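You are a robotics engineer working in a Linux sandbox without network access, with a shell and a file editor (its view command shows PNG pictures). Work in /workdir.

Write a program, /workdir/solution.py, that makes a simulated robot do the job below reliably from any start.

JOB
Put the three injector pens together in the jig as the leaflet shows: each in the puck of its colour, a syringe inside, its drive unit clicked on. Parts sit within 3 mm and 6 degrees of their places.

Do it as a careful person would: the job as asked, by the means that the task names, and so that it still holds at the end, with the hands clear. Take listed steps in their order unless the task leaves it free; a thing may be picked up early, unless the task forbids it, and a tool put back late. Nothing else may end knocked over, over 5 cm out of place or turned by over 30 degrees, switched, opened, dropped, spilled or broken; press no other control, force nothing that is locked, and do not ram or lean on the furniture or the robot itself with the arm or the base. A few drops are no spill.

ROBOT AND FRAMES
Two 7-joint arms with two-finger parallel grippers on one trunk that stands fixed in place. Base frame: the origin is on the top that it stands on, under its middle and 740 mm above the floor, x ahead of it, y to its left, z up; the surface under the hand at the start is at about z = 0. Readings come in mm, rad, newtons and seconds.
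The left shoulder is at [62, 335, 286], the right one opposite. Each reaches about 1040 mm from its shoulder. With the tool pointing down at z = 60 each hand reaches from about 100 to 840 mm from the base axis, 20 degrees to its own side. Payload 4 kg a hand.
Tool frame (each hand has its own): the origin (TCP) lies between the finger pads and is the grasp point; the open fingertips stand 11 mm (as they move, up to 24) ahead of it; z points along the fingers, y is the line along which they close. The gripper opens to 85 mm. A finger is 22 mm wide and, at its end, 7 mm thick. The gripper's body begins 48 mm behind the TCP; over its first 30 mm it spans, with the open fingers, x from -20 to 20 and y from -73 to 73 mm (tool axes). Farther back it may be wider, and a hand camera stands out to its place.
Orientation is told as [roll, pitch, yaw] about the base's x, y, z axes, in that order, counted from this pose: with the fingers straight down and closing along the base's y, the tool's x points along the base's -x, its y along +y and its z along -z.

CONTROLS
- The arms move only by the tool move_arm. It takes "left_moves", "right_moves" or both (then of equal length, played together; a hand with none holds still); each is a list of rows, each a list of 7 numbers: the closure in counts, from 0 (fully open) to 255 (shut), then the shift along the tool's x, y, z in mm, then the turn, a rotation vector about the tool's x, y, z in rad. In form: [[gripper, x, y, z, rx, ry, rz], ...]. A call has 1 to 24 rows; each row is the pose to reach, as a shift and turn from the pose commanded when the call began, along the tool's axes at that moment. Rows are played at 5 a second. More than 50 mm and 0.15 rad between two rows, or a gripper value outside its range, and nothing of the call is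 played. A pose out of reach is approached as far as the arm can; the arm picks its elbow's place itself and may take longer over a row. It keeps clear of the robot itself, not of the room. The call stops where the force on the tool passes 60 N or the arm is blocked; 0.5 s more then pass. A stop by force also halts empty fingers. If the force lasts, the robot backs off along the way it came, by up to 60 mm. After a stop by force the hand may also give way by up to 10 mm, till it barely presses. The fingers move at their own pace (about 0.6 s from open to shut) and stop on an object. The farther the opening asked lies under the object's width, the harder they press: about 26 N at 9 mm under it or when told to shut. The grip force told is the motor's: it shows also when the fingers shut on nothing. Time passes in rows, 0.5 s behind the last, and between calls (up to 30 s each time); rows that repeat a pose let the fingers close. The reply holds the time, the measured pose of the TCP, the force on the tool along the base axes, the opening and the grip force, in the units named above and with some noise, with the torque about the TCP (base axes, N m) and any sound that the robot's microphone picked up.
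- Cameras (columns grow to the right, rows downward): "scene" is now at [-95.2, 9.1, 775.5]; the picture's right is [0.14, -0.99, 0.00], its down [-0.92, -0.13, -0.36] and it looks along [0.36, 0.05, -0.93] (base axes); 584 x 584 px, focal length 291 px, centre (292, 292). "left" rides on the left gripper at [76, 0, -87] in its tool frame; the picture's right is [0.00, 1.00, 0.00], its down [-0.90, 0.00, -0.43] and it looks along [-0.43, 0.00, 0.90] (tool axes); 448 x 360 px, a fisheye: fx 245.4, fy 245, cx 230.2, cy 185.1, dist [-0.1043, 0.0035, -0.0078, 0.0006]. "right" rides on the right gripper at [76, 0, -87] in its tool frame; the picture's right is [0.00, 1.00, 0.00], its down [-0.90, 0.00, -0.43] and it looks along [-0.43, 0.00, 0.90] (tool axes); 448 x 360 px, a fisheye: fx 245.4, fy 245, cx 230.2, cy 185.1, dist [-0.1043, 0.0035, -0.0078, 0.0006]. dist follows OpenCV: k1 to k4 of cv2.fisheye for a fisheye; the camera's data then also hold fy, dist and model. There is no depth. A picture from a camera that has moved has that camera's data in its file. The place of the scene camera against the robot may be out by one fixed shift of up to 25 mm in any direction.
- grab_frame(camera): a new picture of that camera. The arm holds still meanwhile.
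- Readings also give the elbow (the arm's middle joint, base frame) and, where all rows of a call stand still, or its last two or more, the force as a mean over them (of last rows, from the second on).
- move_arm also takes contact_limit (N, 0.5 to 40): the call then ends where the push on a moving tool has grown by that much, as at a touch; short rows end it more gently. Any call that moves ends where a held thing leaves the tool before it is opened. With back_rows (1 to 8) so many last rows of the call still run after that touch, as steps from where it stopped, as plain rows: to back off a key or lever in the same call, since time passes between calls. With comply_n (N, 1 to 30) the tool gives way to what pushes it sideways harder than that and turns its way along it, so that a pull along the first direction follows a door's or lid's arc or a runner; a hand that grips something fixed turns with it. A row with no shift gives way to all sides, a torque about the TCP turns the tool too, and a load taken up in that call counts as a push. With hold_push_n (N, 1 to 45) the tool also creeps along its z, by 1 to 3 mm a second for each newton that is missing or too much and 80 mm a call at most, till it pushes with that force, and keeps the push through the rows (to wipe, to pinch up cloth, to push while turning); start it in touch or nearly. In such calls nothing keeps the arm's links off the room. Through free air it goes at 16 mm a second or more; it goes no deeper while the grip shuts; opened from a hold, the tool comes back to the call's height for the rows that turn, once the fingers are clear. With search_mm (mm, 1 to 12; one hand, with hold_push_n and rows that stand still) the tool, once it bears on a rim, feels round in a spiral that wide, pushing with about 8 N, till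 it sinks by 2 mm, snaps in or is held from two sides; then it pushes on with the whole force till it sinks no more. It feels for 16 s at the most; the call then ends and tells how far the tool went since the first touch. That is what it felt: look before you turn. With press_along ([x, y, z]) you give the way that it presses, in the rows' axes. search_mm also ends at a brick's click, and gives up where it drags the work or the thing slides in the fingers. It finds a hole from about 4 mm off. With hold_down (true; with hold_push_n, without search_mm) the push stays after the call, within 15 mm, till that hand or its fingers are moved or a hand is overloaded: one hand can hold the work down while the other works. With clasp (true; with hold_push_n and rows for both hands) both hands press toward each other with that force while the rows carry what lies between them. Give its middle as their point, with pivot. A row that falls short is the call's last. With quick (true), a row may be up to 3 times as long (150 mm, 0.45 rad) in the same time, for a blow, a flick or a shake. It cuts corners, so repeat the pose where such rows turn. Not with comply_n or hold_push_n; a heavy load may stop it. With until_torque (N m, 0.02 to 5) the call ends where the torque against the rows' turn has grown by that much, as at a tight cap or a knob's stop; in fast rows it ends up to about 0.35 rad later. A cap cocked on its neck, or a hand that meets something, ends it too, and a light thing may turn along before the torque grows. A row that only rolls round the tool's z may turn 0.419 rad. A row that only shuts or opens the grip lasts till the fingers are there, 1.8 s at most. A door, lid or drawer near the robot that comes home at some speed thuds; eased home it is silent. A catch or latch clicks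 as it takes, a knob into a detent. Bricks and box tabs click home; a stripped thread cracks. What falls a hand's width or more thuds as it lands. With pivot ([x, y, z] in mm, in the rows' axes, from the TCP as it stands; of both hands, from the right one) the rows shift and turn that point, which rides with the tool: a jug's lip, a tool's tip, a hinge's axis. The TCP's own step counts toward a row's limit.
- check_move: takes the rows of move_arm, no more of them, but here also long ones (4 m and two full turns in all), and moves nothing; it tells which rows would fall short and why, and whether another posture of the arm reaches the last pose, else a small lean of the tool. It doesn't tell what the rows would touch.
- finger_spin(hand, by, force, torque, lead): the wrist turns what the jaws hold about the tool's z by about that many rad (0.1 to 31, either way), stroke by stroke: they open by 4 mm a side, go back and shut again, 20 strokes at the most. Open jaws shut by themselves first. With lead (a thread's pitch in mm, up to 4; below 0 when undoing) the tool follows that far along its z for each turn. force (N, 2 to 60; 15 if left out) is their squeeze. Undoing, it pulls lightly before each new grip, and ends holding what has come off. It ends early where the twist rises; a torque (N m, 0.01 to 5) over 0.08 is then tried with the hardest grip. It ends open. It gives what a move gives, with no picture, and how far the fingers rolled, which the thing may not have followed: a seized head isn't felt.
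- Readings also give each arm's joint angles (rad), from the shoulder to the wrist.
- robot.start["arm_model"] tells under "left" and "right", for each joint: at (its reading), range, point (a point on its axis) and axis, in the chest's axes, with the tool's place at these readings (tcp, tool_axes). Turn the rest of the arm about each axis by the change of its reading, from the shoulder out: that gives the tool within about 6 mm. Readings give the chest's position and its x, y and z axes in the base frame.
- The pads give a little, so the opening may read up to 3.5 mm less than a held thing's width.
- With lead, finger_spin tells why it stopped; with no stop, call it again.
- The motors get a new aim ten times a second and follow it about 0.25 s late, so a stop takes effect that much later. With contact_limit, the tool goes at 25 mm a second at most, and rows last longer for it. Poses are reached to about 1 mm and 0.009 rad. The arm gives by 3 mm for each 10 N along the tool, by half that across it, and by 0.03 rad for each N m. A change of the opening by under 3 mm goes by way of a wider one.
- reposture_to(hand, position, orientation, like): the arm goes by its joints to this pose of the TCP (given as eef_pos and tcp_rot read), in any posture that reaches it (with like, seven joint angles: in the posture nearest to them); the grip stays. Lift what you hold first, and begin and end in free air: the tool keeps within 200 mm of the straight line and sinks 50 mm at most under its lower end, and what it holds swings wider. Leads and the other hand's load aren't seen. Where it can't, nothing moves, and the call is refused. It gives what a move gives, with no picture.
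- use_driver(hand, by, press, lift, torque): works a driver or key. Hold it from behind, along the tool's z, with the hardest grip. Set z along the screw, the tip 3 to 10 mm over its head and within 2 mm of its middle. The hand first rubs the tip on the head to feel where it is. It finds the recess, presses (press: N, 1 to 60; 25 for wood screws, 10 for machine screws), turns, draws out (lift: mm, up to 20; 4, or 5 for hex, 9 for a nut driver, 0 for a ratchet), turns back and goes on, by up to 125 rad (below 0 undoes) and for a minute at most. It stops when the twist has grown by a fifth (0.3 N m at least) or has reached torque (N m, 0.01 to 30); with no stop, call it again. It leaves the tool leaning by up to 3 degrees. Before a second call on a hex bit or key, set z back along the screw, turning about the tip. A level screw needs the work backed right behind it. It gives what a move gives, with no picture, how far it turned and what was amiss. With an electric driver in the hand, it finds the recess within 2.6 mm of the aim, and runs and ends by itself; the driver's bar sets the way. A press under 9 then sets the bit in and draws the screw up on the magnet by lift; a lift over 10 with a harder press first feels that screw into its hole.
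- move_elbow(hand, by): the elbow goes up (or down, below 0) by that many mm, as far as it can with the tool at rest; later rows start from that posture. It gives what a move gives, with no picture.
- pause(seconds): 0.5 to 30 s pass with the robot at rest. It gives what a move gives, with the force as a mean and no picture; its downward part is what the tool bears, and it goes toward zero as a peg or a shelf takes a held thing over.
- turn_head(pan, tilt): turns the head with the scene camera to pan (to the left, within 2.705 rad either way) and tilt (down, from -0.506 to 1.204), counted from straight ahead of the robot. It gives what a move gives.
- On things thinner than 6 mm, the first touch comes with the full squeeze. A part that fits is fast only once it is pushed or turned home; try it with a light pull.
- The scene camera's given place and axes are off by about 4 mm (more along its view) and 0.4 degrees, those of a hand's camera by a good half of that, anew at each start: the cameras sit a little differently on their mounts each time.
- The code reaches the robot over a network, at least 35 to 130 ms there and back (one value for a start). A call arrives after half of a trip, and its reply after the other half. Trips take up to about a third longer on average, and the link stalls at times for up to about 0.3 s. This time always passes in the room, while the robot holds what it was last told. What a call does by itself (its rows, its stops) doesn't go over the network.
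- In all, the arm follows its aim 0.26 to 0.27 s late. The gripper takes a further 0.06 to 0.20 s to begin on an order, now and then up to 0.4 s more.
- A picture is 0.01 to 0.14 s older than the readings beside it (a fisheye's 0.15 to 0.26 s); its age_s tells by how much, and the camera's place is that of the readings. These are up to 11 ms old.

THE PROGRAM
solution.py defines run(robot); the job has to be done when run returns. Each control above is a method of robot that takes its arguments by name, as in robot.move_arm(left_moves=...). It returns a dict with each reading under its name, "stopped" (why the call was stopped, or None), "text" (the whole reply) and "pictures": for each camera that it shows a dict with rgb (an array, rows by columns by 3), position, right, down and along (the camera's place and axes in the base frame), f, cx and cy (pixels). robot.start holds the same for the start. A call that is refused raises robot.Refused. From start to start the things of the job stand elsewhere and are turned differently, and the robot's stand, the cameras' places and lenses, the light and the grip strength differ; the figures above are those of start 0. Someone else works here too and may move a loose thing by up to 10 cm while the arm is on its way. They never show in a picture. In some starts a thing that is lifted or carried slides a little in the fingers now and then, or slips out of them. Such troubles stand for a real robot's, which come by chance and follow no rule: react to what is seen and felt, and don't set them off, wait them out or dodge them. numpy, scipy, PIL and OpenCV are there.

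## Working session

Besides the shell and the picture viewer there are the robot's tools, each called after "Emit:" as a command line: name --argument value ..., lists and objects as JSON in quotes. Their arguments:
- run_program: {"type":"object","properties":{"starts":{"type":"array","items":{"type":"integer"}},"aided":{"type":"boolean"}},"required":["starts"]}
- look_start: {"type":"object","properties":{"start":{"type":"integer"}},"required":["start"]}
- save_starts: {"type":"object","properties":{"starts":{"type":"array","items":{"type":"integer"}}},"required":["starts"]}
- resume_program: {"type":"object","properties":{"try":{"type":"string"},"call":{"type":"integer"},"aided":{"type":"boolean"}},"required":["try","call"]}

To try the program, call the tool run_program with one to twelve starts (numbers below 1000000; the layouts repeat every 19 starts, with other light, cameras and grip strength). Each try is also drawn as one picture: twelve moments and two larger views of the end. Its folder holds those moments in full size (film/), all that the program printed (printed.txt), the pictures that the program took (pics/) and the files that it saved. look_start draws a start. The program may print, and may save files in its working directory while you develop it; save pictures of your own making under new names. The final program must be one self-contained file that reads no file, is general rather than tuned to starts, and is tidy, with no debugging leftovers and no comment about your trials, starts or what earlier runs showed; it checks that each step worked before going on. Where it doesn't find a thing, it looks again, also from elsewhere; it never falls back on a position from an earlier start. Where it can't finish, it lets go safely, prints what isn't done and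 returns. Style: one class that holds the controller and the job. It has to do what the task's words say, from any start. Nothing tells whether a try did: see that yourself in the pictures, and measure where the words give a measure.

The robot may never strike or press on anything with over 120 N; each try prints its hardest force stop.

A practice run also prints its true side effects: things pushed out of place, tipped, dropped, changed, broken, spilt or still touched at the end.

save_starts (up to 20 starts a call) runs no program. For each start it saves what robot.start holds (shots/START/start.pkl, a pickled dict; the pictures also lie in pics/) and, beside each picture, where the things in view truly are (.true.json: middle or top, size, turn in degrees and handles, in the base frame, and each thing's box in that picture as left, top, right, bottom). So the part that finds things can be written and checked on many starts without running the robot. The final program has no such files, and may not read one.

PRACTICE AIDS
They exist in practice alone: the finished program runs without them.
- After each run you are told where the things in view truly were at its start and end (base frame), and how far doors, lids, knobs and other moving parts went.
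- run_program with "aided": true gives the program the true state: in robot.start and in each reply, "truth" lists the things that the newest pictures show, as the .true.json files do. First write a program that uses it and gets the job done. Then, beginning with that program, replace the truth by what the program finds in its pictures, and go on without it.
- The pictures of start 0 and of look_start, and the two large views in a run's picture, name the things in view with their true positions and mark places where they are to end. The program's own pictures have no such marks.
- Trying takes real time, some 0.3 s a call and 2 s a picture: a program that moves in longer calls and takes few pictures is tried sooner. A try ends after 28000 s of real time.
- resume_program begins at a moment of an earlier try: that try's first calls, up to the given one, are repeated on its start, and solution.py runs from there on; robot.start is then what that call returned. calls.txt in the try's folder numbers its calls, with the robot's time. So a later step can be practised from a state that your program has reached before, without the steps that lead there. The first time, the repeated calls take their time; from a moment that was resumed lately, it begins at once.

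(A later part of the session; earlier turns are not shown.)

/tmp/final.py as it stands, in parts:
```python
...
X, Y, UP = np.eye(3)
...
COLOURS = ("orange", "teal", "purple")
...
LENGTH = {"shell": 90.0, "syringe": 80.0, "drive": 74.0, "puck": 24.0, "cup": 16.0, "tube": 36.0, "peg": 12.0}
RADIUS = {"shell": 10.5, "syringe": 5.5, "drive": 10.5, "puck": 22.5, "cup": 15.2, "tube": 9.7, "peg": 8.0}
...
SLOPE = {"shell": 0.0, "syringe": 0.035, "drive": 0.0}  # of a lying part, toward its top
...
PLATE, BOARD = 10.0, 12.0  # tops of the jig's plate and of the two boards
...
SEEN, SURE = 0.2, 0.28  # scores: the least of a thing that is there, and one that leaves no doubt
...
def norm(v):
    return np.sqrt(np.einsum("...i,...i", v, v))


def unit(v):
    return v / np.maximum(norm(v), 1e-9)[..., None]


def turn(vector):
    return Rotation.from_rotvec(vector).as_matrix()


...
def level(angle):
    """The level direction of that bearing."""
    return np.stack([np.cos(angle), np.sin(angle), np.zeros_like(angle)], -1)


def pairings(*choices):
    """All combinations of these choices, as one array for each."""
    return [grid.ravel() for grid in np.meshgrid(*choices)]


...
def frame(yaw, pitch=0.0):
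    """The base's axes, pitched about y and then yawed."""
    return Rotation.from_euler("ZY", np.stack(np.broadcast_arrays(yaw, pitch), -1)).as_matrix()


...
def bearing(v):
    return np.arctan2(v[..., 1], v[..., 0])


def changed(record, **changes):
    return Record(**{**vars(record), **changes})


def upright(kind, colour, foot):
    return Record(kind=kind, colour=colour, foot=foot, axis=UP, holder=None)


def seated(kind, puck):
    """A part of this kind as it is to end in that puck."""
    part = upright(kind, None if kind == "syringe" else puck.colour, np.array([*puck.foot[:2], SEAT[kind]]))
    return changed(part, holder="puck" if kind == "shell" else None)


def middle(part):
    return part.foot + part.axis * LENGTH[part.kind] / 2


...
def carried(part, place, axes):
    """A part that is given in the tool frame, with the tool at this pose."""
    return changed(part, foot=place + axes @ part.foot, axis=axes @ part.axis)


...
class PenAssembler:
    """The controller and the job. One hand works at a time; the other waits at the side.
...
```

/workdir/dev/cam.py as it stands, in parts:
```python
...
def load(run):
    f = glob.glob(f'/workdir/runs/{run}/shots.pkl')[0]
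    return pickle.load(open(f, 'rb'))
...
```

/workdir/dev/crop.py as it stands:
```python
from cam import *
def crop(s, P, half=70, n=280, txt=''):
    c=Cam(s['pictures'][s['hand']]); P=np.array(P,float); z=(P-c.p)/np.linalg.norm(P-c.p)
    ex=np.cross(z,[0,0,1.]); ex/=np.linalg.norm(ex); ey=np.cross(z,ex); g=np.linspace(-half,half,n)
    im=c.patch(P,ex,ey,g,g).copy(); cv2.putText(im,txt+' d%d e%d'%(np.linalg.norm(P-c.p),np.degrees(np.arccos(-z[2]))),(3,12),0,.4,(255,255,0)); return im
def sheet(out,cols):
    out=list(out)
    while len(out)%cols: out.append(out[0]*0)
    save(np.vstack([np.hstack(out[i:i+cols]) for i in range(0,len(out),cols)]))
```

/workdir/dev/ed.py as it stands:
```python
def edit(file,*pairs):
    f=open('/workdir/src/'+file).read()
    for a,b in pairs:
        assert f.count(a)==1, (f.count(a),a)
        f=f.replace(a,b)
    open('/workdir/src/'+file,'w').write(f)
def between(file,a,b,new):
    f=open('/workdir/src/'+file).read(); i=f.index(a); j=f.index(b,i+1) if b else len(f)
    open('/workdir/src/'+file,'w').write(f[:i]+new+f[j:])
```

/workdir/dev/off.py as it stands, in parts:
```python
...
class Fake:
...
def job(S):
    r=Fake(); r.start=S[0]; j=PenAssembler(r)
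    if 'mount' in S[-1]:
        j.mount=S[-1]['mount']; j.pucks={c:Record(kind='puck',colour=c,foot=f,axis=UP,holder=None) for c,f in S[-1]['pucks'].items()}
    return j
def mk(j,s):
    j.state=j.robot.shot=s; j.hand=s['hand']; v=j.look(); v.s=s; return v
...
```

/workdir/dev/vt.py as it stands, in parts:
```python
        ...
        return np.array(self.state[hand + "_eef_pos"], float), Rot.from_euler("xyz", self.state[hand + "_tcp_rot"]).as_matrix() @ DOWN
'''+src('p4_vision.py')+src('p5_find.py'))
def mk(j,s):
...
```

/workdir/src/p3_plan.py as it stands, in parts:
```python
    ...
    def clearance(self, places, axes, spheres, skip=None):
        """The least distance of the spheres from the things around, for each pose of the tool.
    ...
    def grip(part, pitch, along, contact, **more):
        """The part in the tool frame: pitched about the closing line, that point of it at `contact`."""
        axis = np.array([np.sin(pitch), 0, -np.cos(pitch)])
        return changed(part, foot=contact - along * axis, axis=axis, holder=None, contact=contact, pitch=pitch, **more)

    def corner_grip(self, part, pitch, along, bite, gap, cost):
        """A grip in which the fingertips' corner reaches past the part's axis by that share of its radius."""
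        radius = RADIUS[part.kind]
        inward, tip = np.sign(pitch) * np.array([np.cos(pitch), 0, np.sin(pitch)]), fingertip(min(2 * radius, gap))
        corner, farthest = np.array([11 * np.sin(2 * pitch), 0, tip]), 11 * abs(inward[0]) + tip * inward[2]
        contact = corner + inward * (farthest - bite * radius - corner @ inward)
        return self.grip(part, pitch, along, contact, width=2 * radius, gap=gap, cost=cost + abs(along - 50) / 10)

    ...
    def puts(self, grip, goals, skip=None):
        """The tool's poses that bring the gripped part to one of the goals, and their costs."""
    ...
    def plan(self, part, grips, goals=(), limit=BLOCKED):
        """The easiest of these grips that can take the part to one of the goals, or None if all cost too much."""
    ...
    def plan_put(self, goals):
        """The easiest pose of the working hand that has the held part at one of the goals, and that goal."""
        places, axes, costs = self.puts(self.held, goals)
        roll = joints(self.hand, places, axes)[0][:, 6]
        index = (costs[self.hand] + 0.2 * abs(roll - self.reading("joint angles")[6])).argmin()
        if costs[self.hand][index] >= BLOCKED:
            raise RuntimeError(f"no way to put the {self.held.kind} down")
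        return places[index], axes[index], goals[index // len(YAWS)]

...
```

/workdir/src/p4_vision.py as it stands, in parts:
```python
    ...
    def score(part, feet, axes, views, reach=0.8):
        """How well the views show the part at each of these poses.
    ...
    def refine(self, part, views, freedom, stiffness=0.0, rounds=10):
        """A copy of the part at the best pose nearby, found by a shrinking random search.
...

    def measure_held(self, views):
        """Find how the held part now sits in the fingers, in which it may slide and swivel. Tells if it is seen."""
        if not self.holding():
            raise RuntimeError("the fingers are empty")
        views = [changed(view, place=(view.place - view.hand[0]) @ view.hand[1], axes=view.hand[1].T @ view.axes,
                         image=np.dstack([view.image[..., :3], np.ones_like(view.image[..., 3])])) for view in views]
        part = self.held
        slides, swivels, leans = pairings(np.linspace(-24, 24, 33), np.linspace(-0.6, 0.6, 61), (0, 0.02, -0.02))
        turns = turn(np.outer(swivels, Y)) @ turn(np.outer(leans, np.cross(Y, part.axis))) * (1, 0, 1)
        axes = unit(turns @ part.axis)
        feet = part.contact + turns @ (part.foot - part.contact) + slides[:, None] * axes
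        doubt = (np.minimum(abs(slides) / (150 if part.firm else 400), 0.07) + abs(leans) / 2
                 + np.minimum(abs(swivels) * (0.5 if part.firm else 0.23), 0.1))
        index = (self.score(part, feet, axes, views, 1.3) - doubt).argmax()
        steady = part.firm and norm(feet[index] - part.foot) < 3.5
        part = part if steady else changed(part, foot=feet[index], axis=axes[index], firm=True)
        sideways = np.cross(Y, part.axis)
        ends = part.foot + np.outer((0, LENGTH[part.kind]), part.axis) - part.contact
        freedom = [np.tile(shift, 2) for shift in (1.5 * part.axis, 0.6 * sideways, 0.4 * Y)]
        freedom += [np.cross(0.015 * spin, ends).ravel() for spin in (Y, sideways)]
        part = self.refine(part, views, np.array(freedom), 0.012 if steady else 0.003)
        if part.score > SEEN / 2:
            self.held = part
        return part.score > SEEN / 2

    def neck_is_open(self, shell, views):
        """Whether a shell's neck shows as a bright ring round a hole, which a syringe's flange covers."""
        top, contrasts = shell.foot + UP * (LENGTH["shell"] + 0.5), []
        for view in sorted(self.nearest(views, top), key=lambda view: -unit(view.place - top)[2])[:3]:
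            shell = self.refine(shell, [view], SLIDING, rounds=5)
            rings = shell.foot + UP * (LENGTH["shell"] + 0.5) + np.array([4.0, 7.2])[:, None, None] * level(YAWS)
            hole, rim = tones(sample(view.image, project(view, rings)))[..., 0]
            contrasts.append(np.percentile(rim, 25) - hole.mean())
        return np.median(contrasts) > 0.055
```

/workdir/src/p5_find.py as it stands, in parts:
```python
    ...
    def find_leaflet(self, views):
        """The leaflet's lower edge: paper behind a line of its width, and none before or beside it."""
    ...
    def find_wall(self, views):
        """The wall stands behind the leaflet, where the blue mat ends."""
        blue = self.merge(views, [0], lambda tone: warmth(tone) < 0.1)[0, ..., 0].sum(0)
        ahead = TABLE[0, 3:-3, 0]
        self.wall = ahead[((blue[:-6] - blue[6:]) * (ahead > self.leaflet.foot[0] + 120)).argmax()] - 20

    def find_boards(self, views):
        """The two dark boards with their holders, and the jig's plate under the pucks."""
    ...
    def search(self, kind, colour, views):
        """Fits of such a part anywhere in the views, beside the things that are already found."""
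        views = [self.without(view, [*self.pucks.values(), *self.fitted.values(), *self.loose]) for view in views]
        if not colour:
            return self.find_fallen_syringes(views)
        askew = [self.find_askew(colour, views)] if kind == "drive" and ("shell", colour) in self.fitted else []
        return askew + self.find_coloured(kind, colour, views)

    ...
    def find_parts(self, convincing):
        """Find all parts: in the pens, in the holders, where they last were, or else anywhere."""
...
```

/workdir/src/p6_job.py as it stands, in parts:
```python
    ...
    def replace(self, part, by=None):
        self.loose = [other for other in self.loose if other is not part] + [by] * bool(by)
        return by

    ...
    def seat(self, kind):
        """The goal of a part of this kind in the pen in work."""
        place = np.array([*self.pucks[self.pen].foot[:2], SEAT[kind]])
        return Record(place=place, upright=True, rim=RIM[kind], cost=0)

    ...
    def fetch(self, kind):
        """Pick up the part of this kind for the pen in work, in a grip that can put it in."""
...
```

View /tmp/a.png

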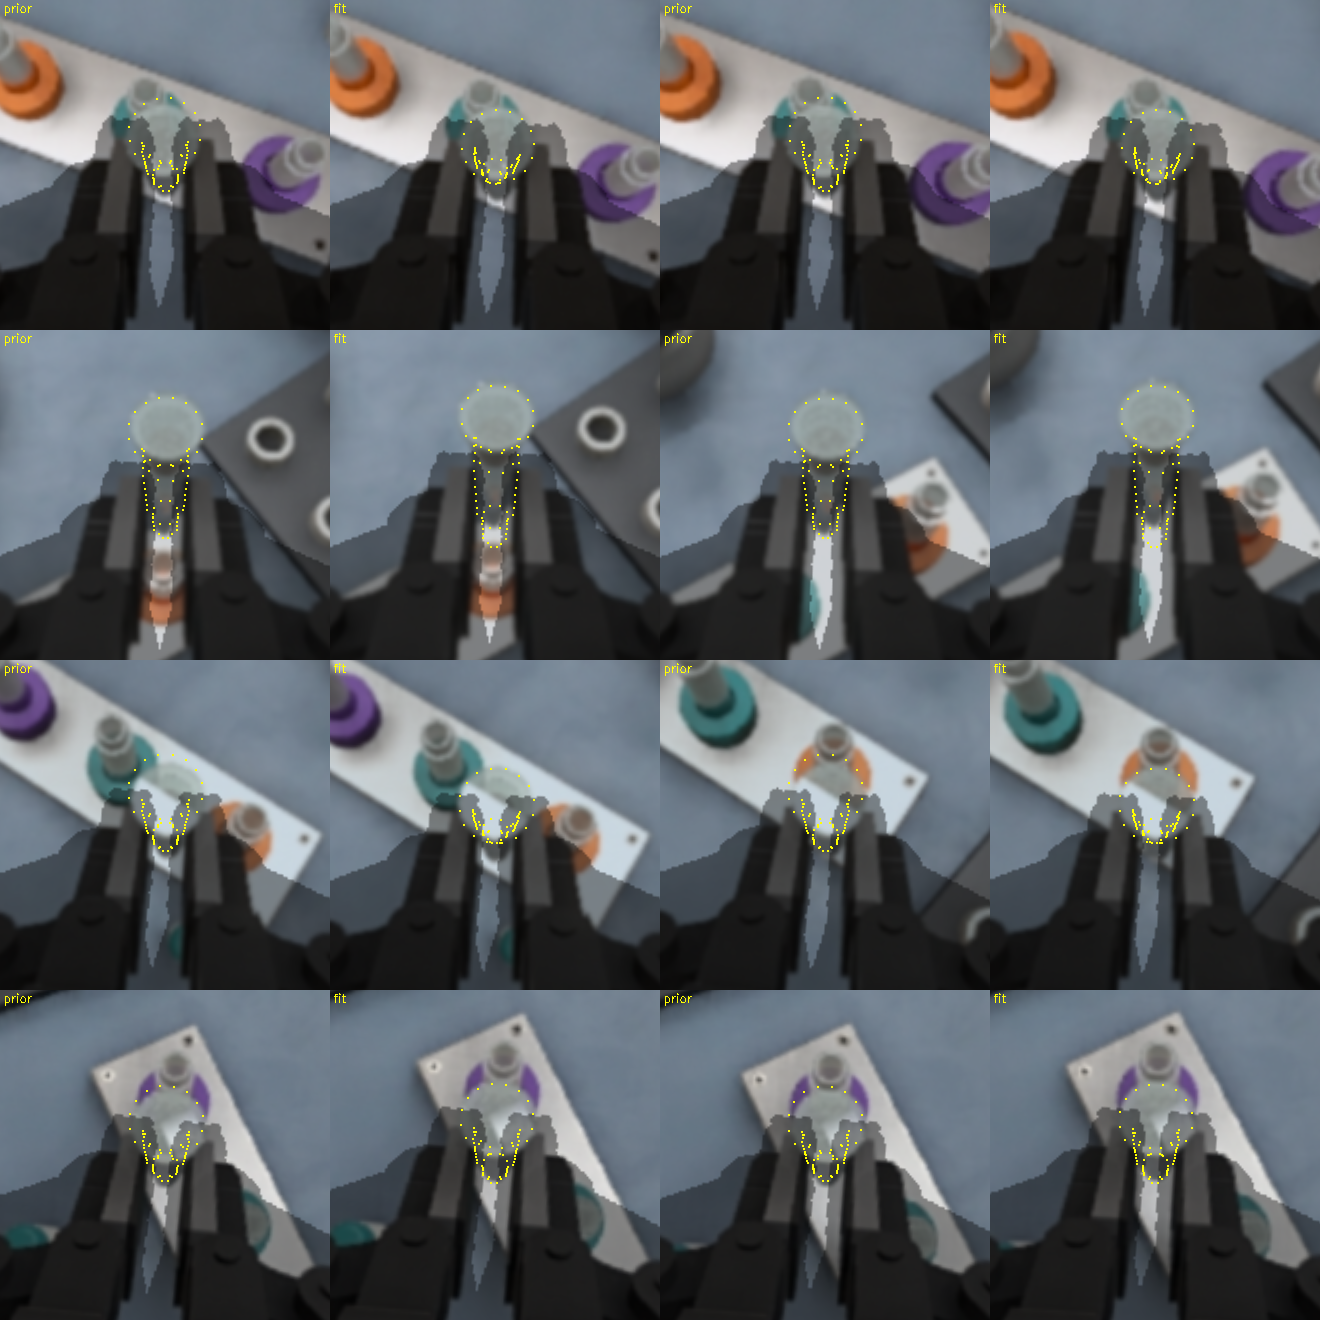

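```bash
cd /workdir/dev && grep -l measure_held *.py | xargs ls -lt | head; cat $(grep -l measure_held [a-w]*.py | grep -v 'wrap\|n12' | xargs ls -t | head -1); nproc; du -sh ../runs; ls -d ../runs/*/shots.pkl | sed 's/.*runs.//; s/_.*//' | uniq -c
```

```text
-rw-r--r-- 1 agent agent  741 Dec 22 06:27 n12.py
-rw-r--r-- 1 agent agent  948 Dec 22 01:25 g6.py
-rw-r--r-- 1 agent agent  702 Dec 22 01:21 g4.py
-rw-r--r-- 1 agent agent 5632 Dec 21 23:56 wrap.py
-rw-r--r-- 1 agent agent 1064 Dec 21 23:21 h3.py
-rw-r--r-- 1 agent agent 1645 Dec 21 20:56 u9.py
import sys; sys.path.insert(0,'dev')
import off,glob
from off import *
D=pickle.load(open('/tmp/dip.pkl','rb'))
for k in sys.argv[1:]:
    ns={}; exec(''.join(open(f).read() for f in sorted(glob.glob('/workdir/src/p[0-6]_*.py'))).replace('0.5 if part.firm else 0.1','0.5 if part.firm else '+k),ns)
    A=[];B=[]
    for run,h,v,w,t,puck,st in D:
        r=Fake(); r.start=st; j=ns['PenAssembler'](r); j.hand=st['hand']
        j.held=changed(h,firm=False); j.measure_held([v]); A.append(norm((carried(j.held,*v.hand).foot-puck)[:2]))
        if t['tilt']<5:
          for sw in (0.16,-0.16):
            T=turn(sw*Y); g=changed(h,foot=h.contact+T@(h.foot-h.contact),axis=T@h.axis,firm=False); j.held=g; j.measure_held([w]); B.append(norm((carried(j.held,*w.hand).foot-carried(g,*w.hand).foot)[:2]))
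    A=np.array(A);B=np.array(B); print(k,'inside:',A.round().astype(int),'\n  swivelled missed',(B<6.5).sum(),'of',len(B),np.sort(B)[:8],flush=True)
2
7.3G	../runs
      1 003
      1 004
      1 005
      1 006
      1 007
      1 008
      1 010
      1 011
      1 012
      1 013
      1 014
      2 015
      1 017
      1 018
      1 019
      1 021
      1 023
     12 025
     10 026
      4 027
      3 029
     10 030
     11 031
     10 032
```

```bash
cd /workdir/dev && cat > n13.py <<'P'
from off import *
import pickle,glob
D=[]
for f in sorted(glob.glob('/workdir/runs/03[012]*/shots.pkl')+glob.glob('/workdir/runs/02[567]*/shots.pkl')):
    S=pickle.load(open(f,'rb'))
    if 'truth' not in S[-1]: continue
    j=job(S); n=0
    for k in range(2,len(S)):
        a,b=S[k-1],S[k]
        if 'view_of_rim' in a['tag'] and 'view_of_rim' in b['tag'] and 'reach_for' in S[k-2]['tag']:
            h=Record(**b['held']); V=[mk(j,s) for s in (a,b)]
            for v in V: del v.s; v.image=np.float16(v.image)
            p=carried(h,*V[1].hand)
            T=[t for t in b['truth'] if h.kind in t['name'] and 'board' not in t['name'] and (h.colour or '') in t['name']]
            if not T: continue
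            t=min(T,key=lambda t:norm(middle(p)-t['centre']))
            st={k:x for k,x in b.items() if k not in('pictures','truth')}
            D.append((f.split('/')[-2],k,vars(h),[vars(v) for v in V],t,st)); n+=1
    print(f,n,flush=True)
pickle.dump(D,open('/tmp/held.pkl','wb'))
P
python n13.py | tail -3; ls -la /tmp/held.pkl; python - <<'P'
import pickle,collections,numpy as np
D=pickle.load(open('/tmp/held.pkl','rb')); print(D[0][4]); print(collections.Counter((d[2]['kind'],round(np.degrees(d[2]['pitch']))) for d in D))
P
```

```text
/workdir/runs/032_start217/shots.pkl 9
/workdir/runs/032_start218/shots.pkl 9
/workdir/runs/032_start219/shots.pkl 9
-rw-r--r-- 1 agent agent 1201438095 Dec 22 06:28 /tmp/held.pkl
{'name': 'orange pen shell', 'centre': [270.0, 85.0, 124.0], 'size': [21.0, 21.0, 90.0], 'yaw': 71.0, 'tilt': 0, 'foot_top_z': [79.0, 169.0]}
Counter({('drive', 0): 99, ('shell', 0): 74, ('shell', -15): 70, ('syringe', -15): 64, ('syringe', 0): 50, ('drive', -15): 44, ('syringe', 42): 27, ('drive', -30): 11, ('shell', -30): 10, ('syringe', 52): 8, ('syringe', -30): 7, ('shell', 15): 1})
```

```bash
cd /workdir/dev && cat > n14.py <<'P'
from off import *
import pickle,glob,sys
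D=pickle.load(open('/tmp/held.pkl','rb'))
D=[d for d in D if d[2]['pitch']>0.5]
pickle.dump(D,open('/tmp/held_p.pkl','wb'))
P
python n14.py; cat > n15.py <<'P'
from off import *
import pickle,glob,sys
D=pickle.load(open('/tmp/held_p.pkl','rb'))
def views(V): return [changed(Record(**v),image=np.float32(v['image'])) for v in V]
def tv(V): return [changed(view, place=(view.place - view.hand[0]) @ view.hand[1], axes=view.hand[1].T @ view.axes, image=np.dstack([view.image[..., :3], np.ones_like(view.image[..., 3])])) for view in V]
for run,k,h,V,t,st in D:
    r=Fake(); r.start=st; j=PenAssembler(r); j.hand=st['hand']; h=Record(**h); V=views(V); j.held=h
    p0=carried(h,*V[1].hand); j.measure_held(V); p1=carried(j.held,*V[1].hand); A=V[1].hand[1]
    W=tv(V); side=np.cross(Y,h.axis)
    # best score per swivel with lateral and slide free
    prof=[]
    for sw in np.radians([-12,-8,-4,0,4,8,12]):
        sl,la,yy=pairings(np.arange(-3,3.1,1.5),np.arange(-1.5,1.6,.5),(-.5,0,.5))
        T=turn(sw*Y); ax=T@h.axis; feet=h.contact+T@(h.foot-h.contact)+sl[:,None]*ax+la[:,None]*side+yy[:,None]*Y
        prof.append(j.score(h,feet,np.tile(ax,(len(feet),1)),W,0.8).max())
    e=lambda p:((p.foot-t['centre'])*(1,1,0))@A@side
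    print(run[2:].replace('_start','/'),k,'p%d s%d'%(np.degrees(h.pitch).round(),(h.contact-h.foot)@h.axis),'firm' if h.firm else 'soft','tilt',t['tilt'],'foot err prior %.1f fit %.1f'%(e(p0),e(p1)),(np.array(prof)*100).round().astype(int))
P
python n15.py
```

```text
6/126 110 p42 s49 firm tilt 0 foot err prior -0.2 fit -0.0 [12 17 25 29 19 19 12]
6/129 213 p42 s49 firm tilt 1 foot err prior 0.1 fit 0.1 [13 15 22 20 22 17 16]
6/130 112 p42 s49 firm tilt 1 foot err prior -0.6 fit 0.1 [11 12 25 27 18 14 10]
6/131 152 p42 s49 firm tilt 1 foot err prior 0.6 fit 0.6 [13 18 36 40 33 19 10]
6/132 185 p52 s49 firm tilt 0 foot err prior 0.5 fit 0.7 [20 30 37 39 30 23 22]
6/133 103 p52 s49 soft tilt 5 foot err prior 1.9 fit -1.8 [20 24 27 27 28 27 19]
6/140 224 p42 s50 firm tilt 1 foot err prior 0.0 fit 0.0 [14 22 33 41 27 16 11]
6/142 151 p42 s50 firm tilt 1 foot err prior -0.1 fit 0.7 [12 17 29 34 28 20 11]
6/143 92 p42 s49 firm tilt 1 foot err prior 0.1 fit 0.1 [13 15 28 28 26 20 11]
0/173 92 p42 s50 firm tilt 1 foot err prior -0.4 fit -0.3 [12 18 34 40 37 20 12]
0/176 92 p42 s50 firm tilt 0 foot err prior -0.1 fit 1.9 [14 16 20 24 19 20 11]
0/177 81 p42 s50 firm tilt 1 foot err prior -0.0 fit 0.3 [13 22 36 41 30 16 11]
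0/179 109 p42 s50 firm tilt 1 foot err prior -0.1 fit 1.0 [15 21 33 33 26 15  9]
0/184 153 p42 s49 firm tilt 1 foot err prior 0.6 fit -3.7 [17 13 18 27 24 18 10]
0/185 85 p52 s49 firm tilt 0 foot err prior -0.0 fit -0.1 [23 35 36 36 28 24 23]
1/175 143 p52 s62 firm tilt 27 foot err prior 13.8 fit -0.5 [15 14 12 17 26 28 28]
1/181 93 p52 s50 firm tilt 0 foot err prior 0.2 fit 0.4 [22 31 40 44 36 25 21]
1/183 156 p42 s50 firm tilt 0 foot err prior 0.3 fit 1.2 [10 13 30 30 26 14 12]
1/187 221 p42 s49 firm tilt 1 foot err prior -0.4 fit 0.1 [14 15 27 32 18 16  8]
1/188 92 p52 s62 firm tilt 0 foot err prior 0.6 fit 1.1 [25 30 34 38 31 28 24]
1/189 123 p52 s50 firm tilt 1 foot err prior -0.4 fit -0.6 [26 37 40 41 28 21 20]
1/190 103 p42 s49 firm tilt 1 foot err prior 2.1 fit 2.1 [12 17 25 31 20 14  7]
1/193 117 p42 s49 firm tilt 1 foot err prior -0.1 fit 0.7 [15 20 35 38 36 19 14]
1/197 108 p42 s50 firm tilt 1 foot err prior 0.0 fit 0.8 [14 19 23 28 25 20 14]
1/199 149 p42 s50 firm tilt 1 foot err prior -0.5 fit -0.2 [11 17 18 25 22 15  9]
2/210 97 p42 s62 firm tilt 1 foot err prior -0.3 fit -4.5 [17 21 36 40 39 34 29]
2/210 196 p42 s50 firm tilt 1 foot err prior 0.1 fit 1.3 [14 16 22 40 31 31 13]
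2/211 106 p42 s49 firm tilt 1 foot err prior -0.0 fit 0.7 [11 15 33 38 33 20 10]
2/212 149 p42 s49 firm tilt 0 foot err prior 0.1 fit 2.3 [13 15 33 37 37 20 15]
2/213 93 p42 s62 firm tilt 1 foot err prior -0.1 fit 1.1 [16 22 24 27 24 20  8]
2/214 96 p52 s50 soft tilt 1 foot err prior 1.1 fit 6.5 [28 38 37 37 30 26 23]
2/214 210 p42 s50 firm tilt 1 foot err prior 0.1 fit 0.8 [15 13 13 24 24 11 11]
2/215 110 p42 s63 firm tilt 0 foot err prior 0.4 fit 0.7 [15 20 27 27 26 22 14]
2/217 130 p42 s49 firm tilt 1 foot err prior -0.3 fit 0.2 [10 14 30 33 32 16 13]
2/218 128 p42 s50 firm tilt 0 foot err prior 0.0 fit 0.3 [13 13 23 23 20 18 10]
```

```bash
cd /workdir/dev && cat > n16.py <<'P'
from off import *
import pickle,glob,sys,time
D=pickle.load(open('/tmp/held.pkl','rb'))
rng=np.random.default_rng(1)
D=[d for d in D if d[4]['tilt']<=1 and (d[2]['pitch']>0.5 or rng.random()<0.17)]
pickle.dump(D,open('/tmp/held_s.pkl','wb')); print(len(D))
P
python n16.py; cat > n17.py <<'P'
from off import *
import pickle,glob,sys,time,collections
D=pickle.load(open('/tmp/held_s.pkl','rb'))
def views(V): return [changed(Record(**v),image=np.float32(v['image'])) for v in V]
def v1(self, views):
        views = [changed(view, place=(view.place - view.hand[0]) @ view.hand[1], axes=view.hand[1].T @ view.axes,
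                         image=np.dstack([view.image[..., :3], np.ones_like(view.image[..., 3])])) for view in views]
        part = self.held
        slides, swivels, leans = pairings(np.linspace(-24, 24, 33), np.linspace(-0.6, 0.6, 61), (0, 0.02, -0.02))
        turns = turn(np.outer(swivels, Y)) @ turn(np.outer(leans, np.cross(Y, part.axis))) * (1, 0, 1)
        axes = unit(turns @ part.axis)
        feet = part.contact + turns @ (part.foot - part.contact) + slides[:, None] * axes
        doubt = (np.minimum(abs(slides) / (150 if part.firm else 400), 0.07) + abs(leans) / 2
                 + np.minimum(abs(swivels) * (0.5 if part.firm else 0.23), 0.1))
        index = (self.score(part, feet, axes, views, 1.3) - doubt).argmax()
        def fit(part, stiffness):
            sideways = np.cross(Y, part.axis)
            ends = part.foot + np.outer((0, LENGTH[part.kind]), part.axis) - part.contact
            freedom = [np.tile(shift, 2) for shift in (1.5 * part.axis, 0.6 * sideways, 0.4 * Y)]
            freedom += [np.cross(0.015 * spin, ends).ravel() for spin in (Y, sideways)]
            return self.refine(part, views, np.array(freedom), stiffness)
        stayed = fit(part, 0.012 if part.firm else 0.003)
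        moved = fit(changed(part, foot=feet[index], axis=axes[index]), 0.003)
        near = part.firm and norm(feet[index] - part.foot) < 3.5
        return stayed, moved, doubt[index], near
out=[]
for run,k,h,V,t,st in D[int(sys.argv[1])::2]:
    r=Fake(); r.start=st; j=PenAssembler(r); j.hand=st['hand']; h=Record(**h); V=views(V)
    p0=carried(h,*V[1].hand)
    if p0.axis[2]<0.999: continue
    true=np.array(t['centre'])-p0.axis*LENGTH[h.kind]/2
    for sw,sl in ((0,0),(0.09,0),(-0.09,0),(0.25,3),(-0.25,3),(0,7),(0,-7)):
        T=turn(sw*Y); g=changed(h,foot=h.contact+T@(h.foot-h.contact)+sl*h.axis,axis=T@h.axis); j.held=g
        a,b,d,near=v1(j,V)
        e=lambda p:carried(p,*V[1].hand).foot-true
        out.append((run,k,h.kind,round(np.degrees(h.pitch)),h.firm,sw,sl,a.score,b.score,d,near,e(a),e(b)))
pickle.dump(out,open(f'/tmp/o{sys.argv[1]}.pkl','wb'))
P
export OMP_NUM_THREADS=1; time (python n17.py 0 & python n17.py 1; wait)
```

```text
106
real	7m14.643s
user	12m43.264s
sys	0m59.090s
```

```bash
cd /workdir/dev && cat > n18.py <<'P'
import pickle,numpy as np,collections
O=pickle.load(open('/tmp/o0.pkl','rb'))+pickle.load(open('/tmp/o1.pkl','rb'))
def cat(o): return o[2]+('42' if o[3]>30 else '')
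rules={'v0':lambda o:not o[10]}
for f in (0,0.3,0.6,1.0):
    rules[f'cmp{f}']=lambda o,f=f:(not o[10]) and o[8]-f*o[9]>o[7]
for c in ('syringe42','syringe','shell','drive'):
    print(c)
    for n,rule in rules.items():
        s=f'  {n:8}'
        for sw,sl in ((0,0),(0.09,0),(-0.09,0),(0.25,3),(-0.25,3),(0,7),(0,-7)):
            E=np.array([o[12] if rule(o) else o[11] for o in O if cat(o)==c and (o[5],o[6])==(sw,sl)])
            e=np.hypot(E[:,0],E[:,1]); s+=f' | {e.mean():.1f} {(e>2.8).sum():2}/{len(e)} z{(abs(E[:,2])>4).sum():2}'
        print(s)
P
python n18.py
```

```text
syringe42
  v0       | 1.3  3/33 z 3 | 2.8 16/33 z 0 | 2.6 14/33 z 8 | 4.4 21/33 z 3 | 4.3 10/33 z 5 | 1.6  4/33 z11 | 1.1  1/33 z19
  cmp0     | 1.1  1/33 z 1 | 2.8 16/33 z 0 | 2.6 14/33 z 8 | 4.4 21/33 z 3 | 4.3 10/33 z 5 | 1.6  4/33 z11 | 1.1  1/33 z19
  cmp0.3   | 0.9  0/33 z 1 | 2.8 16/33 z 0 | 2.7 14/33 z 9 | 4.4 21/33 z 3 | 4.3 10/33 z 5 | 1.6  4/33 z11 | 1.1  1/33 z20
  cmp0.6   | 0.9  0/33 z 1 | 2.8 16/33 z 0 | 3.0 16/33 z 8 | 4.4 21/33 z 3 | 4.3 10/33 z 5 | 1.6  4/33 z11 | 1.1  1/33 z21
  cmp1.0   | 0.9  0/33 z 0 | 2.9 17/33 z 0 | 3.3 18/33 z 9 | 4.4 21/33 z 3 | 4.8 11/33 z 5 | 1.4  3/33 z16 | 1.1  1/33 z26
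syringe
  v0       | 1.2  0/22 z 0 | 1.4  2/22 z 0 | 2.0  3/22 z 0 | 1.9  2/22 z 0 | 4.1  6/22 z 1 | 1.3  1/22 z 0 | 1.3  1/22 z 0
  cmp0     | 1.2  0/22 z 0 | 1.4  2/22 z 0 | 2.0  3/22 z 0 | 1.9  2/22 z 0 | 4.1  6/22 z 1 | 1.3  1/22 z 0 | 1.3  1/22 z 0
  cmp0.3   | 1.2  0/22 z 0 | 1.4  2/22 z 0 | 2.0  3/22 z 0 | 1.9  2/22 z 0 | 4.1  6/22 z 1 | 1.2  1/22 z 0 | 1.3  2/22 z 0
  cmp0.6   | 1.2  0/22 z 0 | 1.4  2/22 z 0 | 2.0  3/22 z 0 | 1.9  2/22 z 0 | 4.1  6/22 z 1 | 1.2  1/22 z 0 | 1.4  2/22 z 0
  cmp1.0   | 1.2  0/22 z 0 | 1.9  4/22 z 0 | 2.0  3/22 z 0 | 3.6  4/22 z 1 | 4.9  7/22 z 2 | 1.2  1/22 z 0 | 1.6  3/22 z 2
shell
  v0       | 1.3  0/25 z 0 | 3.3 17/25 z 0 | 3.4 12/25 z 0 | 6.4 13/25 z 4 | 7.0 16/25 z 6 | 1.7  2/25 z 0 | 1.7  2/25 z 0
  cmp0     | 1.3  0/25 z 0 | 3.3 17/25 z 0 | 3.4 12/25 z 0 | 6.4 13/25 z 4 | 7.0 16/25 z 6 | 1.7  2/25 z 0 | 1.7  2/25 z 0
  cmp0.3   | 1.3  0/25 z 0 | 3.3 17/25 z 0 | 3.4 12/25 z 0 | 6.4 13/25 z 4 | 7.0 16/25 z 6 | 1.7  2/25 z 0 | 1.7  2/25 z 0
  cmp0.6   | 1.3  0/25 z 0 | 3.3 17/25 z 0 | 3.4 12/25 z 0 | 6.4 13/25 z 4 | 6.9 16/25 z 6 | 1.7  2/25 z 0 | 1.7  2/25 z 0
  cmp1.0   | 1.3  0/25 z 0 | 3.3 17/25 z 0 | 3.4 12/25 z 0 | 6.5 13/25 z 3 | 6.9 16/25 z 6 | 1.7  2/25 z 0 | 1.7  2/25 z 0
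drive
  v0       | 1.1  0/26 z 0 | 3.5 14/26 z 0 | 3.7 16/26 z 0 | 13.3 22/26 z 1 | 12.6 22/26 z 3 | 1.3  0/26 z 0 | 1.3  0/26 z 0
  cmp0     | 1.1  0/26 z 0 | 3.5 14/26 z 0 | 3.7 16/26 z 0 | 13.3 22/26 z 1 | 12.6 22/26 z 3 | 1.3  0/26 z 0 | 1.3  0/26 z 0
  cmp0.3   | 1.1  0/26 z 0 | 3.5 14/26 z 0 | 3.7 16/26 z 0 | 13.3 22/26 z 1 | 12.6 22/26 z 3 | 1.3  0/26 z 0 | 1.3  0/26 z 0
  cmp0.6   | 1.1  0/26 z 0 | 3.5 14/26 z 0 | 3.7 16/26 z 0 | 13.3 22/26 z 1 | 12.6 22/26 z 3 | 1.3  0/26 z 0 | 1.3  0/26 z 0
  cmp1.0   | 1.1  0/26 z 0 | 3.8 15/26 z 0 | 3.8 17/26 z 0 | 13.3 22/26 z 1 | 12.6 22/26 z 3 | 1.3  0/26 z 0 | 1.3  0/26 z 0
```

```bash
cd /workdir && cat > /tmp/e.py <<'P'
import sys; sys.path.insert(0,'/workdir/dev')
from ed import *
between('p4_vision.py','        steady = part.firm and norm','    def neck_is_open','''        stayed = self.refine_held(part, views, 0.012 if part.firm else 0.003)
        moved = self.refine_held(changed(part, foot=feet[index], axis=axes[index]), views, 0.003)
        steady = part.firm and norm(feet[index] - part.foot) < 3.5 or stayed.score > moved.score - 0.3 * doubt[index]
        part = stayed if steady else moved
        if part.score > SEEN / 2:
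            self.held = changed(part, firm=True)
        return part.score > SEEN / 2

''')
edit('p4_vision.py',('    def measure_held(self, views):','''    def refine_held(self, part, views, stiffness):
        """A part in the fingers at the best pose close by. The part and the views are in the tool frame."""
        sideways = np.cross(Y, part.axis)
        ends = part.foot + np.outer((0, LENGTH[part.kind]), part.axis) - part.contact
        freedom = [np.tile(shift, 2) for shift in (1.5 * part.axis, 0.6 * sideways, 0.4 * Y)]
        freedom += [np.cross(0.015 * spin, ends).ravel() for spin in (Y, sideways)]
        return self.refine(part, views, np.array(freedom), stiffness)

    def measure_held(self, views):'''))
P
python /tmp/e.py; sed -n '/def refine_held/,/def neck_is_open/p' src/p4_vision.py; cat dev/n11.py | head -40
```

```text
    def refine_held(self, part, views, stiffness):
        """A part in the fingers at the best pose close by. The part and the views are in the tool frame."""
        sideways = np.cross(Y, part.axis)
        ends = part.foot + np.outer((0, LENGTH[part.kind]), part.axis) - part.contact
        freedom = [np.tile(shift, 2) for shift in (1.5 * part.axis, 0.6 * sideways, 0.4 * Y)]
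        freedom += [np.cross(0.015 * spin, ends).ravel() for spin in (Y, sideways)]
        return self.refine(part, views, np.array(freedom), stiffness)

    def measure_held(self, views):
        """Find how the held part now sits in the fingers, in which it may slide and swivel. Tells if it is seen."""
        if not self.holding():
            raise RuntimeError("the fingers are empty")
        views = [changed(view, place=(view.place - view.hand[0]) @ view.hand[1], axes=view.hand[1].T @ view.axes,
                         image=np.dstack([view.image[..., :3], np.ones_like(view.image[..., 3])])) for view in views]
        part = self.held
        slides, swivels, leans = pairings(np.linspace(-24, 24, 33), np.linspace(-0.6, 0.6, 61), (0, 0.02, -0.02))
        turns = turn(np.outer(swivels, Y)) @ turn(np.outer(leans, np.cross(Y, part.axis))) * (1, 0, 1)
        axes = unit(turns @ part.axis)
        feet = part.contact + turns @ (part.foot - part.contact) + slides[:, None] * axes
        doubt = (np.minimum(abs(slides) / (150 if part.firm else 400), 0.07) + abs(leans) / 2
                 + np.minimum(abs(swivels) * (0.5 if part.firm else 0.23), 0.1))
        index = (self.score(part, feet, axes, views, 1.3) - doubt).argmax()
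        stayed = self.refine_held(part, views, 0.012 if part.firm else 0.003)
        moved = self.refine_held(changed(part, foot=feet[index], axis=axes[index]), views, 0.003)
        steady = part.firm and norm(feet[index] - part.foot) < 3.5 or stayed.score > moved.score - 0.3 * doubt[index]
        part = stayed if steady else moved
        if part.score > SEEN / 2:
            self.held = changed(part, firm=True)
        return part.score > SEEN / 2

    def neck_is_open(self, shell, views):
import sys; sys.path.insert(0,'dev')
from off import *
import pickle
S=pickle.load(open('/tmp/s175.pkl','rb')); j=job(S); j.state=S[-1]
j.leaflet=Record(foot=np.array([388,143,0.]),yaw=0.); j.wall=672
j.slabs=[(np.array([320.2,.9,10]),-np.pi/2,(136,40),PLATE)]
for c in COLOURS: j.fitted['shell',c]=seated('shell',j.pucks[c])
for kind,x,z in (('syringe',365.5,6),('shell',370.5,10.5),('syringe',274.5,6),('drive',269.5,10.5)):
  for y in (56,0,-40):
    for sg in (1,-1):
      ax=unit(np.array([0,sg,SLOPE[kind]])); p=Record(kind=kind,colour='teal',foot=np.array([x,y,z])-ax*LENGTH[kind]/2,axis=ax,holder=None,settled=True); out=[]; t=time.time()
      for n in range(5):
        j.loose=[p]
        g=j.plan(p,j.grips(p))
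        if g and g.cost<20: out.append('GRIP %.0f'%g.cost); break
        r=j.plan_rake(p)
        if not r: out.append('none'); break
        out.append('p%d s%d c%.0f %s g%.0f'%(np.degrees(r.grip.pitch),(r.grip.contact-r.grip.foot)@r.grip.axis,r.cost,r.shift[:2].round(),r.gain)); p=changed(p,foot=p.foot+r.shift)
      print(kind,x,y,sg,' | '.join(out),'%.0fs'%(time.time()-t))
```

```bash
cd /workdir/dev && cat > n19.py <<'P'
from off import *
import pickle
S=pickle.load(open('/workdir/runs/032_start214/shots.pkl','rb'))[-3:]; j=job(S); j.state=S[-1]
P0={c:p.foot.copy() for c,p in j.pucks.items()}
p=Record(kind='syringe',colour=None,foot=np.array([400,300,6.]),axis=X,holder=None,settled=True)
for jx,lx in ((220,387),(270,420),(320,388),(370,530)):
  for jy in (-100,0,50):
    for c,dy in zip(COLOURS,(85,0,-85)): j.pucks[c].foot=np.array([jx,jy+dy,10.])
    j.leaflet=Record(foot=np.array([lx,0,0.]),yaw=0.); j.wall=jx+352
    j.slabs=[(np.array([jx,jy,10.]),-np.pi/2,(136,40),PLATE)]
    j.fitted={('shell',c):seated('shell',j.pucks[c]) for c in COLOURS}
    s=f'{jx} {jy:4}'
    for j.pen in COLOURS:
        s+=' | '
        for pitch in (42,52,70):
            g=j.corner_grip(p,np.radians(pitch),50,0.88,25,0); c=j.puts(g,[j.seat('syringe')])[2]
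            s+=f" p{pitch}:{c['left'].min():3.0f}/{c['right'].min():3.0f}"
    print(s)
P
python n19.py
```

```text
220 -100 |  p42:  2/  3 p52:104/104 p70:206/207 |  p42:  1/104 p52:  3/106 p70:207/209 |  p42:  0/105 p52:  2/107 p70:207/210
220    0 |  p42:104/  1 p52:106/  3 p70:208/206 |  p42:  2/  2 p52:104/104 p70:207/207 |  p42:  1/104 p52:  3/106 p70:206/208
220   50 |  p42:105/  1 p52:107/  2 p70:209/207 |  p42:103/  2 p52:105/  3 p70:208/207 |  p42:  2/  3 p52:  4/105 p70:207/207
270 -100 |  p42:  2/  2 p52:  4/104 p70:207/207 |  p42:  1/104 p52:  2/105 p70:206/208 |  p42:  0/105 p52:  1/106 p70:207/209
270    0 |  p42:103/  1 p52:105/  3 p70:208/206 |  p42:  2/  2 p52:  4/  4 p70:206/206 |  p42:  1/103 p52:  3/105 p70:206/208
270   50 |  p42:104/  1 p52:106/  2 p70:209/206 |  p42:  3/  1 p52:105/  3 p70:207/206 |  p42:  2/  3 p52:  3/104 p70:206/207
320 -100 |  p42:  1/  2 p52:  3/  4 p70:206/206 |  p42:  1/  3 p52:  2/105 p70:206/207 |  p42:  0/104 p52:  2/106 p70:105/208
320    0 |  p42:  3/  1 p52:104/  2 p70:207/206 |  p42:  2/  2 p52:  3/  3 p70:206/206 |  p42:  1/  3 p52:  2/104 p70:206/207
320   50 |  p42:103/  0 p52:105/  2 p70:208/105 |  p42:  2/  1 p52:104/  3 p70:206/206 |  p42:  1/  2 p52:  3/  4 p70:206/206
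370 -100 |  p42:  1/  1 p52:  3/  3 p70:206/105 |  p42:  0/  2 p52:  2/104 p70:105/206 |  p42:  0/  3 p52:  1/105 p70:104/207
370    0 |  p42:  2/  0 p52:  4/  2 p70:206/105 |  p42:  1/  1 p52:  3/  3 p70:105/105 |  p42:  0/  2 p52:  2/  4 p70:105/206
370   50 |  p42:  2/  0 p52:104/  1 p70:207/104 |  p42:  2/  1 p52:  3/  2 p70:206/105 |  p42:  1/  2 p52:  2/  3 p70:206/205
```

```bash
cd /workdir/dev && cat > n20.py <<'P'
from off import *
import pickle,glob,sys,re
F={}
for f in sorted(glob.glob('/workdir/runs/03[012]*/shots.pkl')+glob.glob('/workdir/runs/02[56]*/shots.pkl'),reverse=True):
    F.setdefault(int(re.search(r'start(\d+)',f).group(1))%19,f)
print(sorted(F)); out={}
for lay,f in sorted(F.items())[int(sys.argv[1])::2]:
    S=pickle.load(open(f,'rb')); j=job(S); n=int(re.search(r'SURVEY #0-(\d+)',open(f.replace('shots.pkl','log.txt')).read()).group(1))
    j.views=[mk(j,s) for s in S[:n]]
    j.find_leaflet(j.views); j.find_wall(j.views); j.find_boards(j.views); j.find_parts(lambda p:p.score>SEEN)
    out[lay]=dict(leaflet=j.leaflet,wall=j.wall,slabs=j.slabs,holders=j.holders,pucks=j.pucks,loose=j.loose,state={k:v for k,v in S[n].items() if k not in('pictures','truth')})
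    print(lay,len(j.loose),flush=True)
pickle.dump(out,open(f'/workdir/dev/scenes{sys.argv[1]}.pkl','wb'))
P
export OMP_NUM_THREADS=1; time (python n20.py 0 & python n20.py 1; wait)
cat > n21.py <<'P'
from off import *
import pickle,glob,sys,re,copy
SC={**pickle.load(open('scenes0.pkl','rb')),**pickle.load(open('scenes1.pkl','rb'))}
class Sim(PenAssembler):
    def inspect(s,part): return part
    def pick(s,part,plan): s.hand=plan.hand; s.held=plan.grip; s.replace(part); s.tr.append(f'{plan.hand[0]}{np.degrees(plan.grip.pitch):.0f}c{plan.cost:.0f}')
    def reading(s,n): return np.zeros(7) if n=='joint angles' else PenAssembler.reading(s,n)
    def set_down(s,goals):
        place,axes,goal=s.plan_put(goals); p=carried(s.held,place,axes); s.held=None
        if goal.upright: q=changed(upright(p.kind,p.colour,p.foot*(1,1,0)),settled=True)
        else: q=lying(p.kind,middle(p),bearing(p.axis),p.colour)
        s.loose.append(q); s.tr.append(f'>{middle(q)[0]:.0f},{middle(q)[1]:.0f}'); return q
    def rake(s,part,plan): s.tr.append('rake'); return s.replace(part,changed(part,foot=part.foot+plan.shift))
def lying(kind,c,b,colour=None):
    ax=unit(level(np.array(b))+SLOPE[kind]*UP); c=c*(1,1,0)+UP*(RADIUS[kind]+14*SLOPE[kind])
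    return Record(kind=kind,colour=colour,foot=c-ax*LENGTH[kind]/2,axis=ax,holder=None,settled=True)
N=int(sys.argv[2]); res=[]
for lay,sc in sorted(SC.items())[int(sys.argv[1])::2]:
    rng=np.random.default_rng(lay)
    for n in range(N):
        r=Fake(); r.start=sc['state']; j=Sim(r)
        for k in ('leaflet','wall','slabs','holders','pucks','loose'): setattr(j,k,copy.deepcopy(sc[k]))
        j.fitted={('shell',c):seated('shell',j.pucks[c]) for c in COLOURS}
        cen=j.pucks['teal'].foot
        j.loose=[p for p in j.loose if p.kind=='drive' and p.axis[2]==1 and min(norm((p.foot-q.foot)[:2]) for q in j.pucks.values())>58]
        while True:
            p=lying('syringe',np.array([rng.uniform(90,520),cen[1]+rng.uniform(-150,420),0]),rng.uniform(0,6.28))
            sp=np.c_[p.foot+np.outer(np.linspace(3,77,12),p.axis),[5.5]*12]; sp[:,2]=6.5
            if j.clearance(np.zeros((1,3)),np.eye(3)[None],sp)[0]>0: break
        j.loose.append(p); j.pen=COLOURS[rng.integers(3)]; j.tr=[]; j.unease['left']=1.0; t=time.time()
        try: j.fetch('syringe'); ok='OK'
        except RuntimeError as e: ok=str(e)
        print(lay,j.pen[0],cen[:2].round(),middle(p)[:2].round(),ok,sum(x[0] in 'lr' for x in j.tr),'|',*j.tr,'%.0fs'%(time.time()-t),flush=True)
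P
timeout 400 python n21.py 0 3 > /tmp/a0.txt & timeout 400 python n21.py 1 3 > /tmp/a1.txt; wait; cat /tmp/a0.txt /tmp/a1.txt | cut -c1-200
```

```text
[0, 1, 2, 3, 4, 5, 6, 7, 8, 9, 10, 11, 12, 13, 14, 15, 16, 17, 18]
0 9
[0, 1, 2, 3, 4, 5, 6, 7, 8, 9, 10, 11, 12, 13, 14, 15, 16, 17, 18]
1 9
3 9
2 9
4 9
5 9
6 9
7 9
8 9
9 9
10 9
11 9
12 9
13 9
14 9
15 9
16 9
17 9
18 9
0 o [271.  -1.] [364.   3.] OK 4 | r90c3 >385,170 r90c2 >385,95 r70c2 >355,170 r42c3 6s
0 o [271.  -1.] [440. 370.] OK 1 | r52c8 1s
0 o [271.  -1.] [104. 265.] OK 4 | rake r90c4 >370,155 r90c2 >385,-40 r42c3 6s
2 p [ 319. -101.] [130.  91.] OK 1 | l52c11 1s
2 o [ 319. -101.] [114. -94.] OK 2 | r-110c4 >190,50 l42c6 3s
2 o [ 319. -101.] [506. 138.] OK 1 | r52c6 1s
4 p [321.   0.] [324. 364.] OK 2 | r70c11 >205,-130 r42c4 2s
4 t [321.   0.] [429. 411.] OK 1 | l42c5 1s
4 o [321.   0.] [366. 385.] OK 1 | r52c7 0s
6 t [271.  49.] [251. 462.] OK 2 | l-110c4 >160,-85 r42c4 2s
6 p [271.  49.] [511. 370.] OK 2 | l-130c4 >415,395 l42c5 2s
6 p [271.  49.] [111.  17.] OK 1 | l42c5 1s
8 t [271. -51.] [231. 362.] OK 1 | l42c6 1s
8 p [271. -51.] [194. -54.] no grip found that puts the syringe in 7 | l-90c5 >160,-175 r52c2 >160,-100 r52c1 >160,-205 r52c1 >160,-100 r52c1 >160,-190 r52c1 >160,-85 r52c1 >160,-190 9s
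8 p [271. -51.] [168.  24.] no grip found that puts the syringe in 7 | r70c3 >160,-85 r52c1 >160,-175 r52c1 >160,-100 r52c1 >160,-175 r52c1 >160,-85 r52c1 >160,-175 r52c2 >370,-205 9s
10 t [ 319. -100.] [154.  43.] OK 1 | l52c8 1s
10 p [ 319. -100.] [414. 222.] OK 2 | r110c3 >370,320 l42c4 2s
10 p [ 319. -100.] [222. 303.] OK 2 | l-130c4 >415,290 l42c3 2s
12 o [320.  -1.] [198. 388.] OK 1 | l42c5 1s
12 o [320.  -1.] [240. -20.] OK 2 | r-90c5 >190,50 l42c8 3s
12 p [320.  -1.] [139. 360.] OK 2 | r-52c6 >370,380 r42c4 2s
14 t [370. -51.] [447.   5.] OK 2 | l70c3 >160,155 l42c4 3s
14 p [370. -51.] [188. 170.] OK 1 | l52c4 1s
14 p [370. -51.] [218.  63.] OK 1 | l52c8 1s
16 o [ 269. -151.] [466. 186.] OK 2 | r110c3 >400,245 l42c5 3s
16 p [ 269. -151.] [387. 245.] OK 2 | l70c2 >445,185 l42c3 3s
16 p [ 269. -151.] [ 375. -208.] no grip found that puts the syringe in 7 | l-90c4 >160,-115 r52c3 >160,-190 r52c2 >160,-115 r52c1 >160,-190 r52c1 >160,-115 r52c1 >160,-190 r52c1 >160,-115 11s
18 t [269. -51.] [367. 128.] OK 2 | r52c6 >310,350 r42c5 2s
18 o [269. -51.] [472. 340.] OK 2 | r-130c4 >355,335 l42c6 2s
18 p [269. -51.] [146.  13.] OK 2 | r-90c4 >370,95 l42c5 2s
1 p [369. -50.] [310. 342.] OK 1 | l42c3 0s
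1 p [369. -50.] [224.  42.] OK 1 | l52c4 1s
1 t [369. -50.] [414. 107.] OK 1 | r52c7 1s
3 p [320.   1.] [127. -14.] OK 1 | l52c5 1s
3 t [320.   1.] [130.  98.] OK 2 | r-90c3 >205,185 r42c3 3s
3 t [320.   1.] [159. 270.] OK 1 | l42c10 1s
5 t [221.  -0.] [436. 310.] OK 2 | r-52c4 >310,380 r42c6 2s
5 o [221.  -0.] [113.  68.] no grip found that puts the syringe in 7 | r110c4 >280,380 r110c3 >385,365 r110c2 >265,365 r110c1 >385,320 r110c1 >250,365 r110c2 >415,305 r110c1 >235,365 12s
5 o [221.  -0.] [ 109. -122.] OK 1 | r52c11 1s
7 p [371.  51.] [359. 412.] OK 1 | l52c5 1s
7 o [371.  51.] [219. 399.] OK 1 | l42c5 1s
7 p [371.  51.] [443. 355.] OK 2 | l-110c3 >385,395 l42c4 2s
9 p [321.  -1.] [460. 373.] OK 2 | l70c4 >415,185 l42c4 2s
9 t [321.  -1.] [447. 410.] OK 2 | l70c3 >415,185 l42c4 3s
9 p [321.  -1.] [409.   9.] OK 1 | r42c5 1s
11 p [220. -49.] [145.  86.] OK 2 | r-90c3 >310,140 l42c5 2s
11 o [220. -49.] [328.  77.] OK 1 | r52c6 1s
11 p [220. -49.] [344. -65.] OK 2 | l70c9 >310,140 l42c4 2s
13 p [221. -99.] [462. 239.] OK 2 | l-130c4 >355,335 l42c4 3s
13 o [221. -99.] [123. 291.] OK 3 | rake r-70c5 >250,350 r42c5 6s
13 t [221. -99.] [ 313. -182.] OK 2 | r70c4 >220,275 l42c5 4s
15 o [270.   1.] [388. 316.] no grip found that puts the syringe in 7 | l-110c9 >385,395 l52c3 >430,320 l52c3 >265,395 r110c3 >415,290 r130c4 >415,395 r130c4 >235,395 r110c2 >415,290 17s
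15 o [270.   1.] [336. -66.] OK 2 | l-90c10 >160,-130 r42c4 3s
15 t [270.   1.] [426. 332.] OK 1 | r52c7 1s
17 o [318.   0.] [97. -5.] OK 2 | r-110c5 >190,95 l42c7 2s
17 o [318.   0.] [519. 325.] OK 2 | r130c3 >415,380 l42c7 3s
17 t [318.   0.] [167. -56.] OK 2 | r-110c3 >190,50 l42c7 2s
real	3m34.664s
user	6m46.186s
sys	0m2.372s
```

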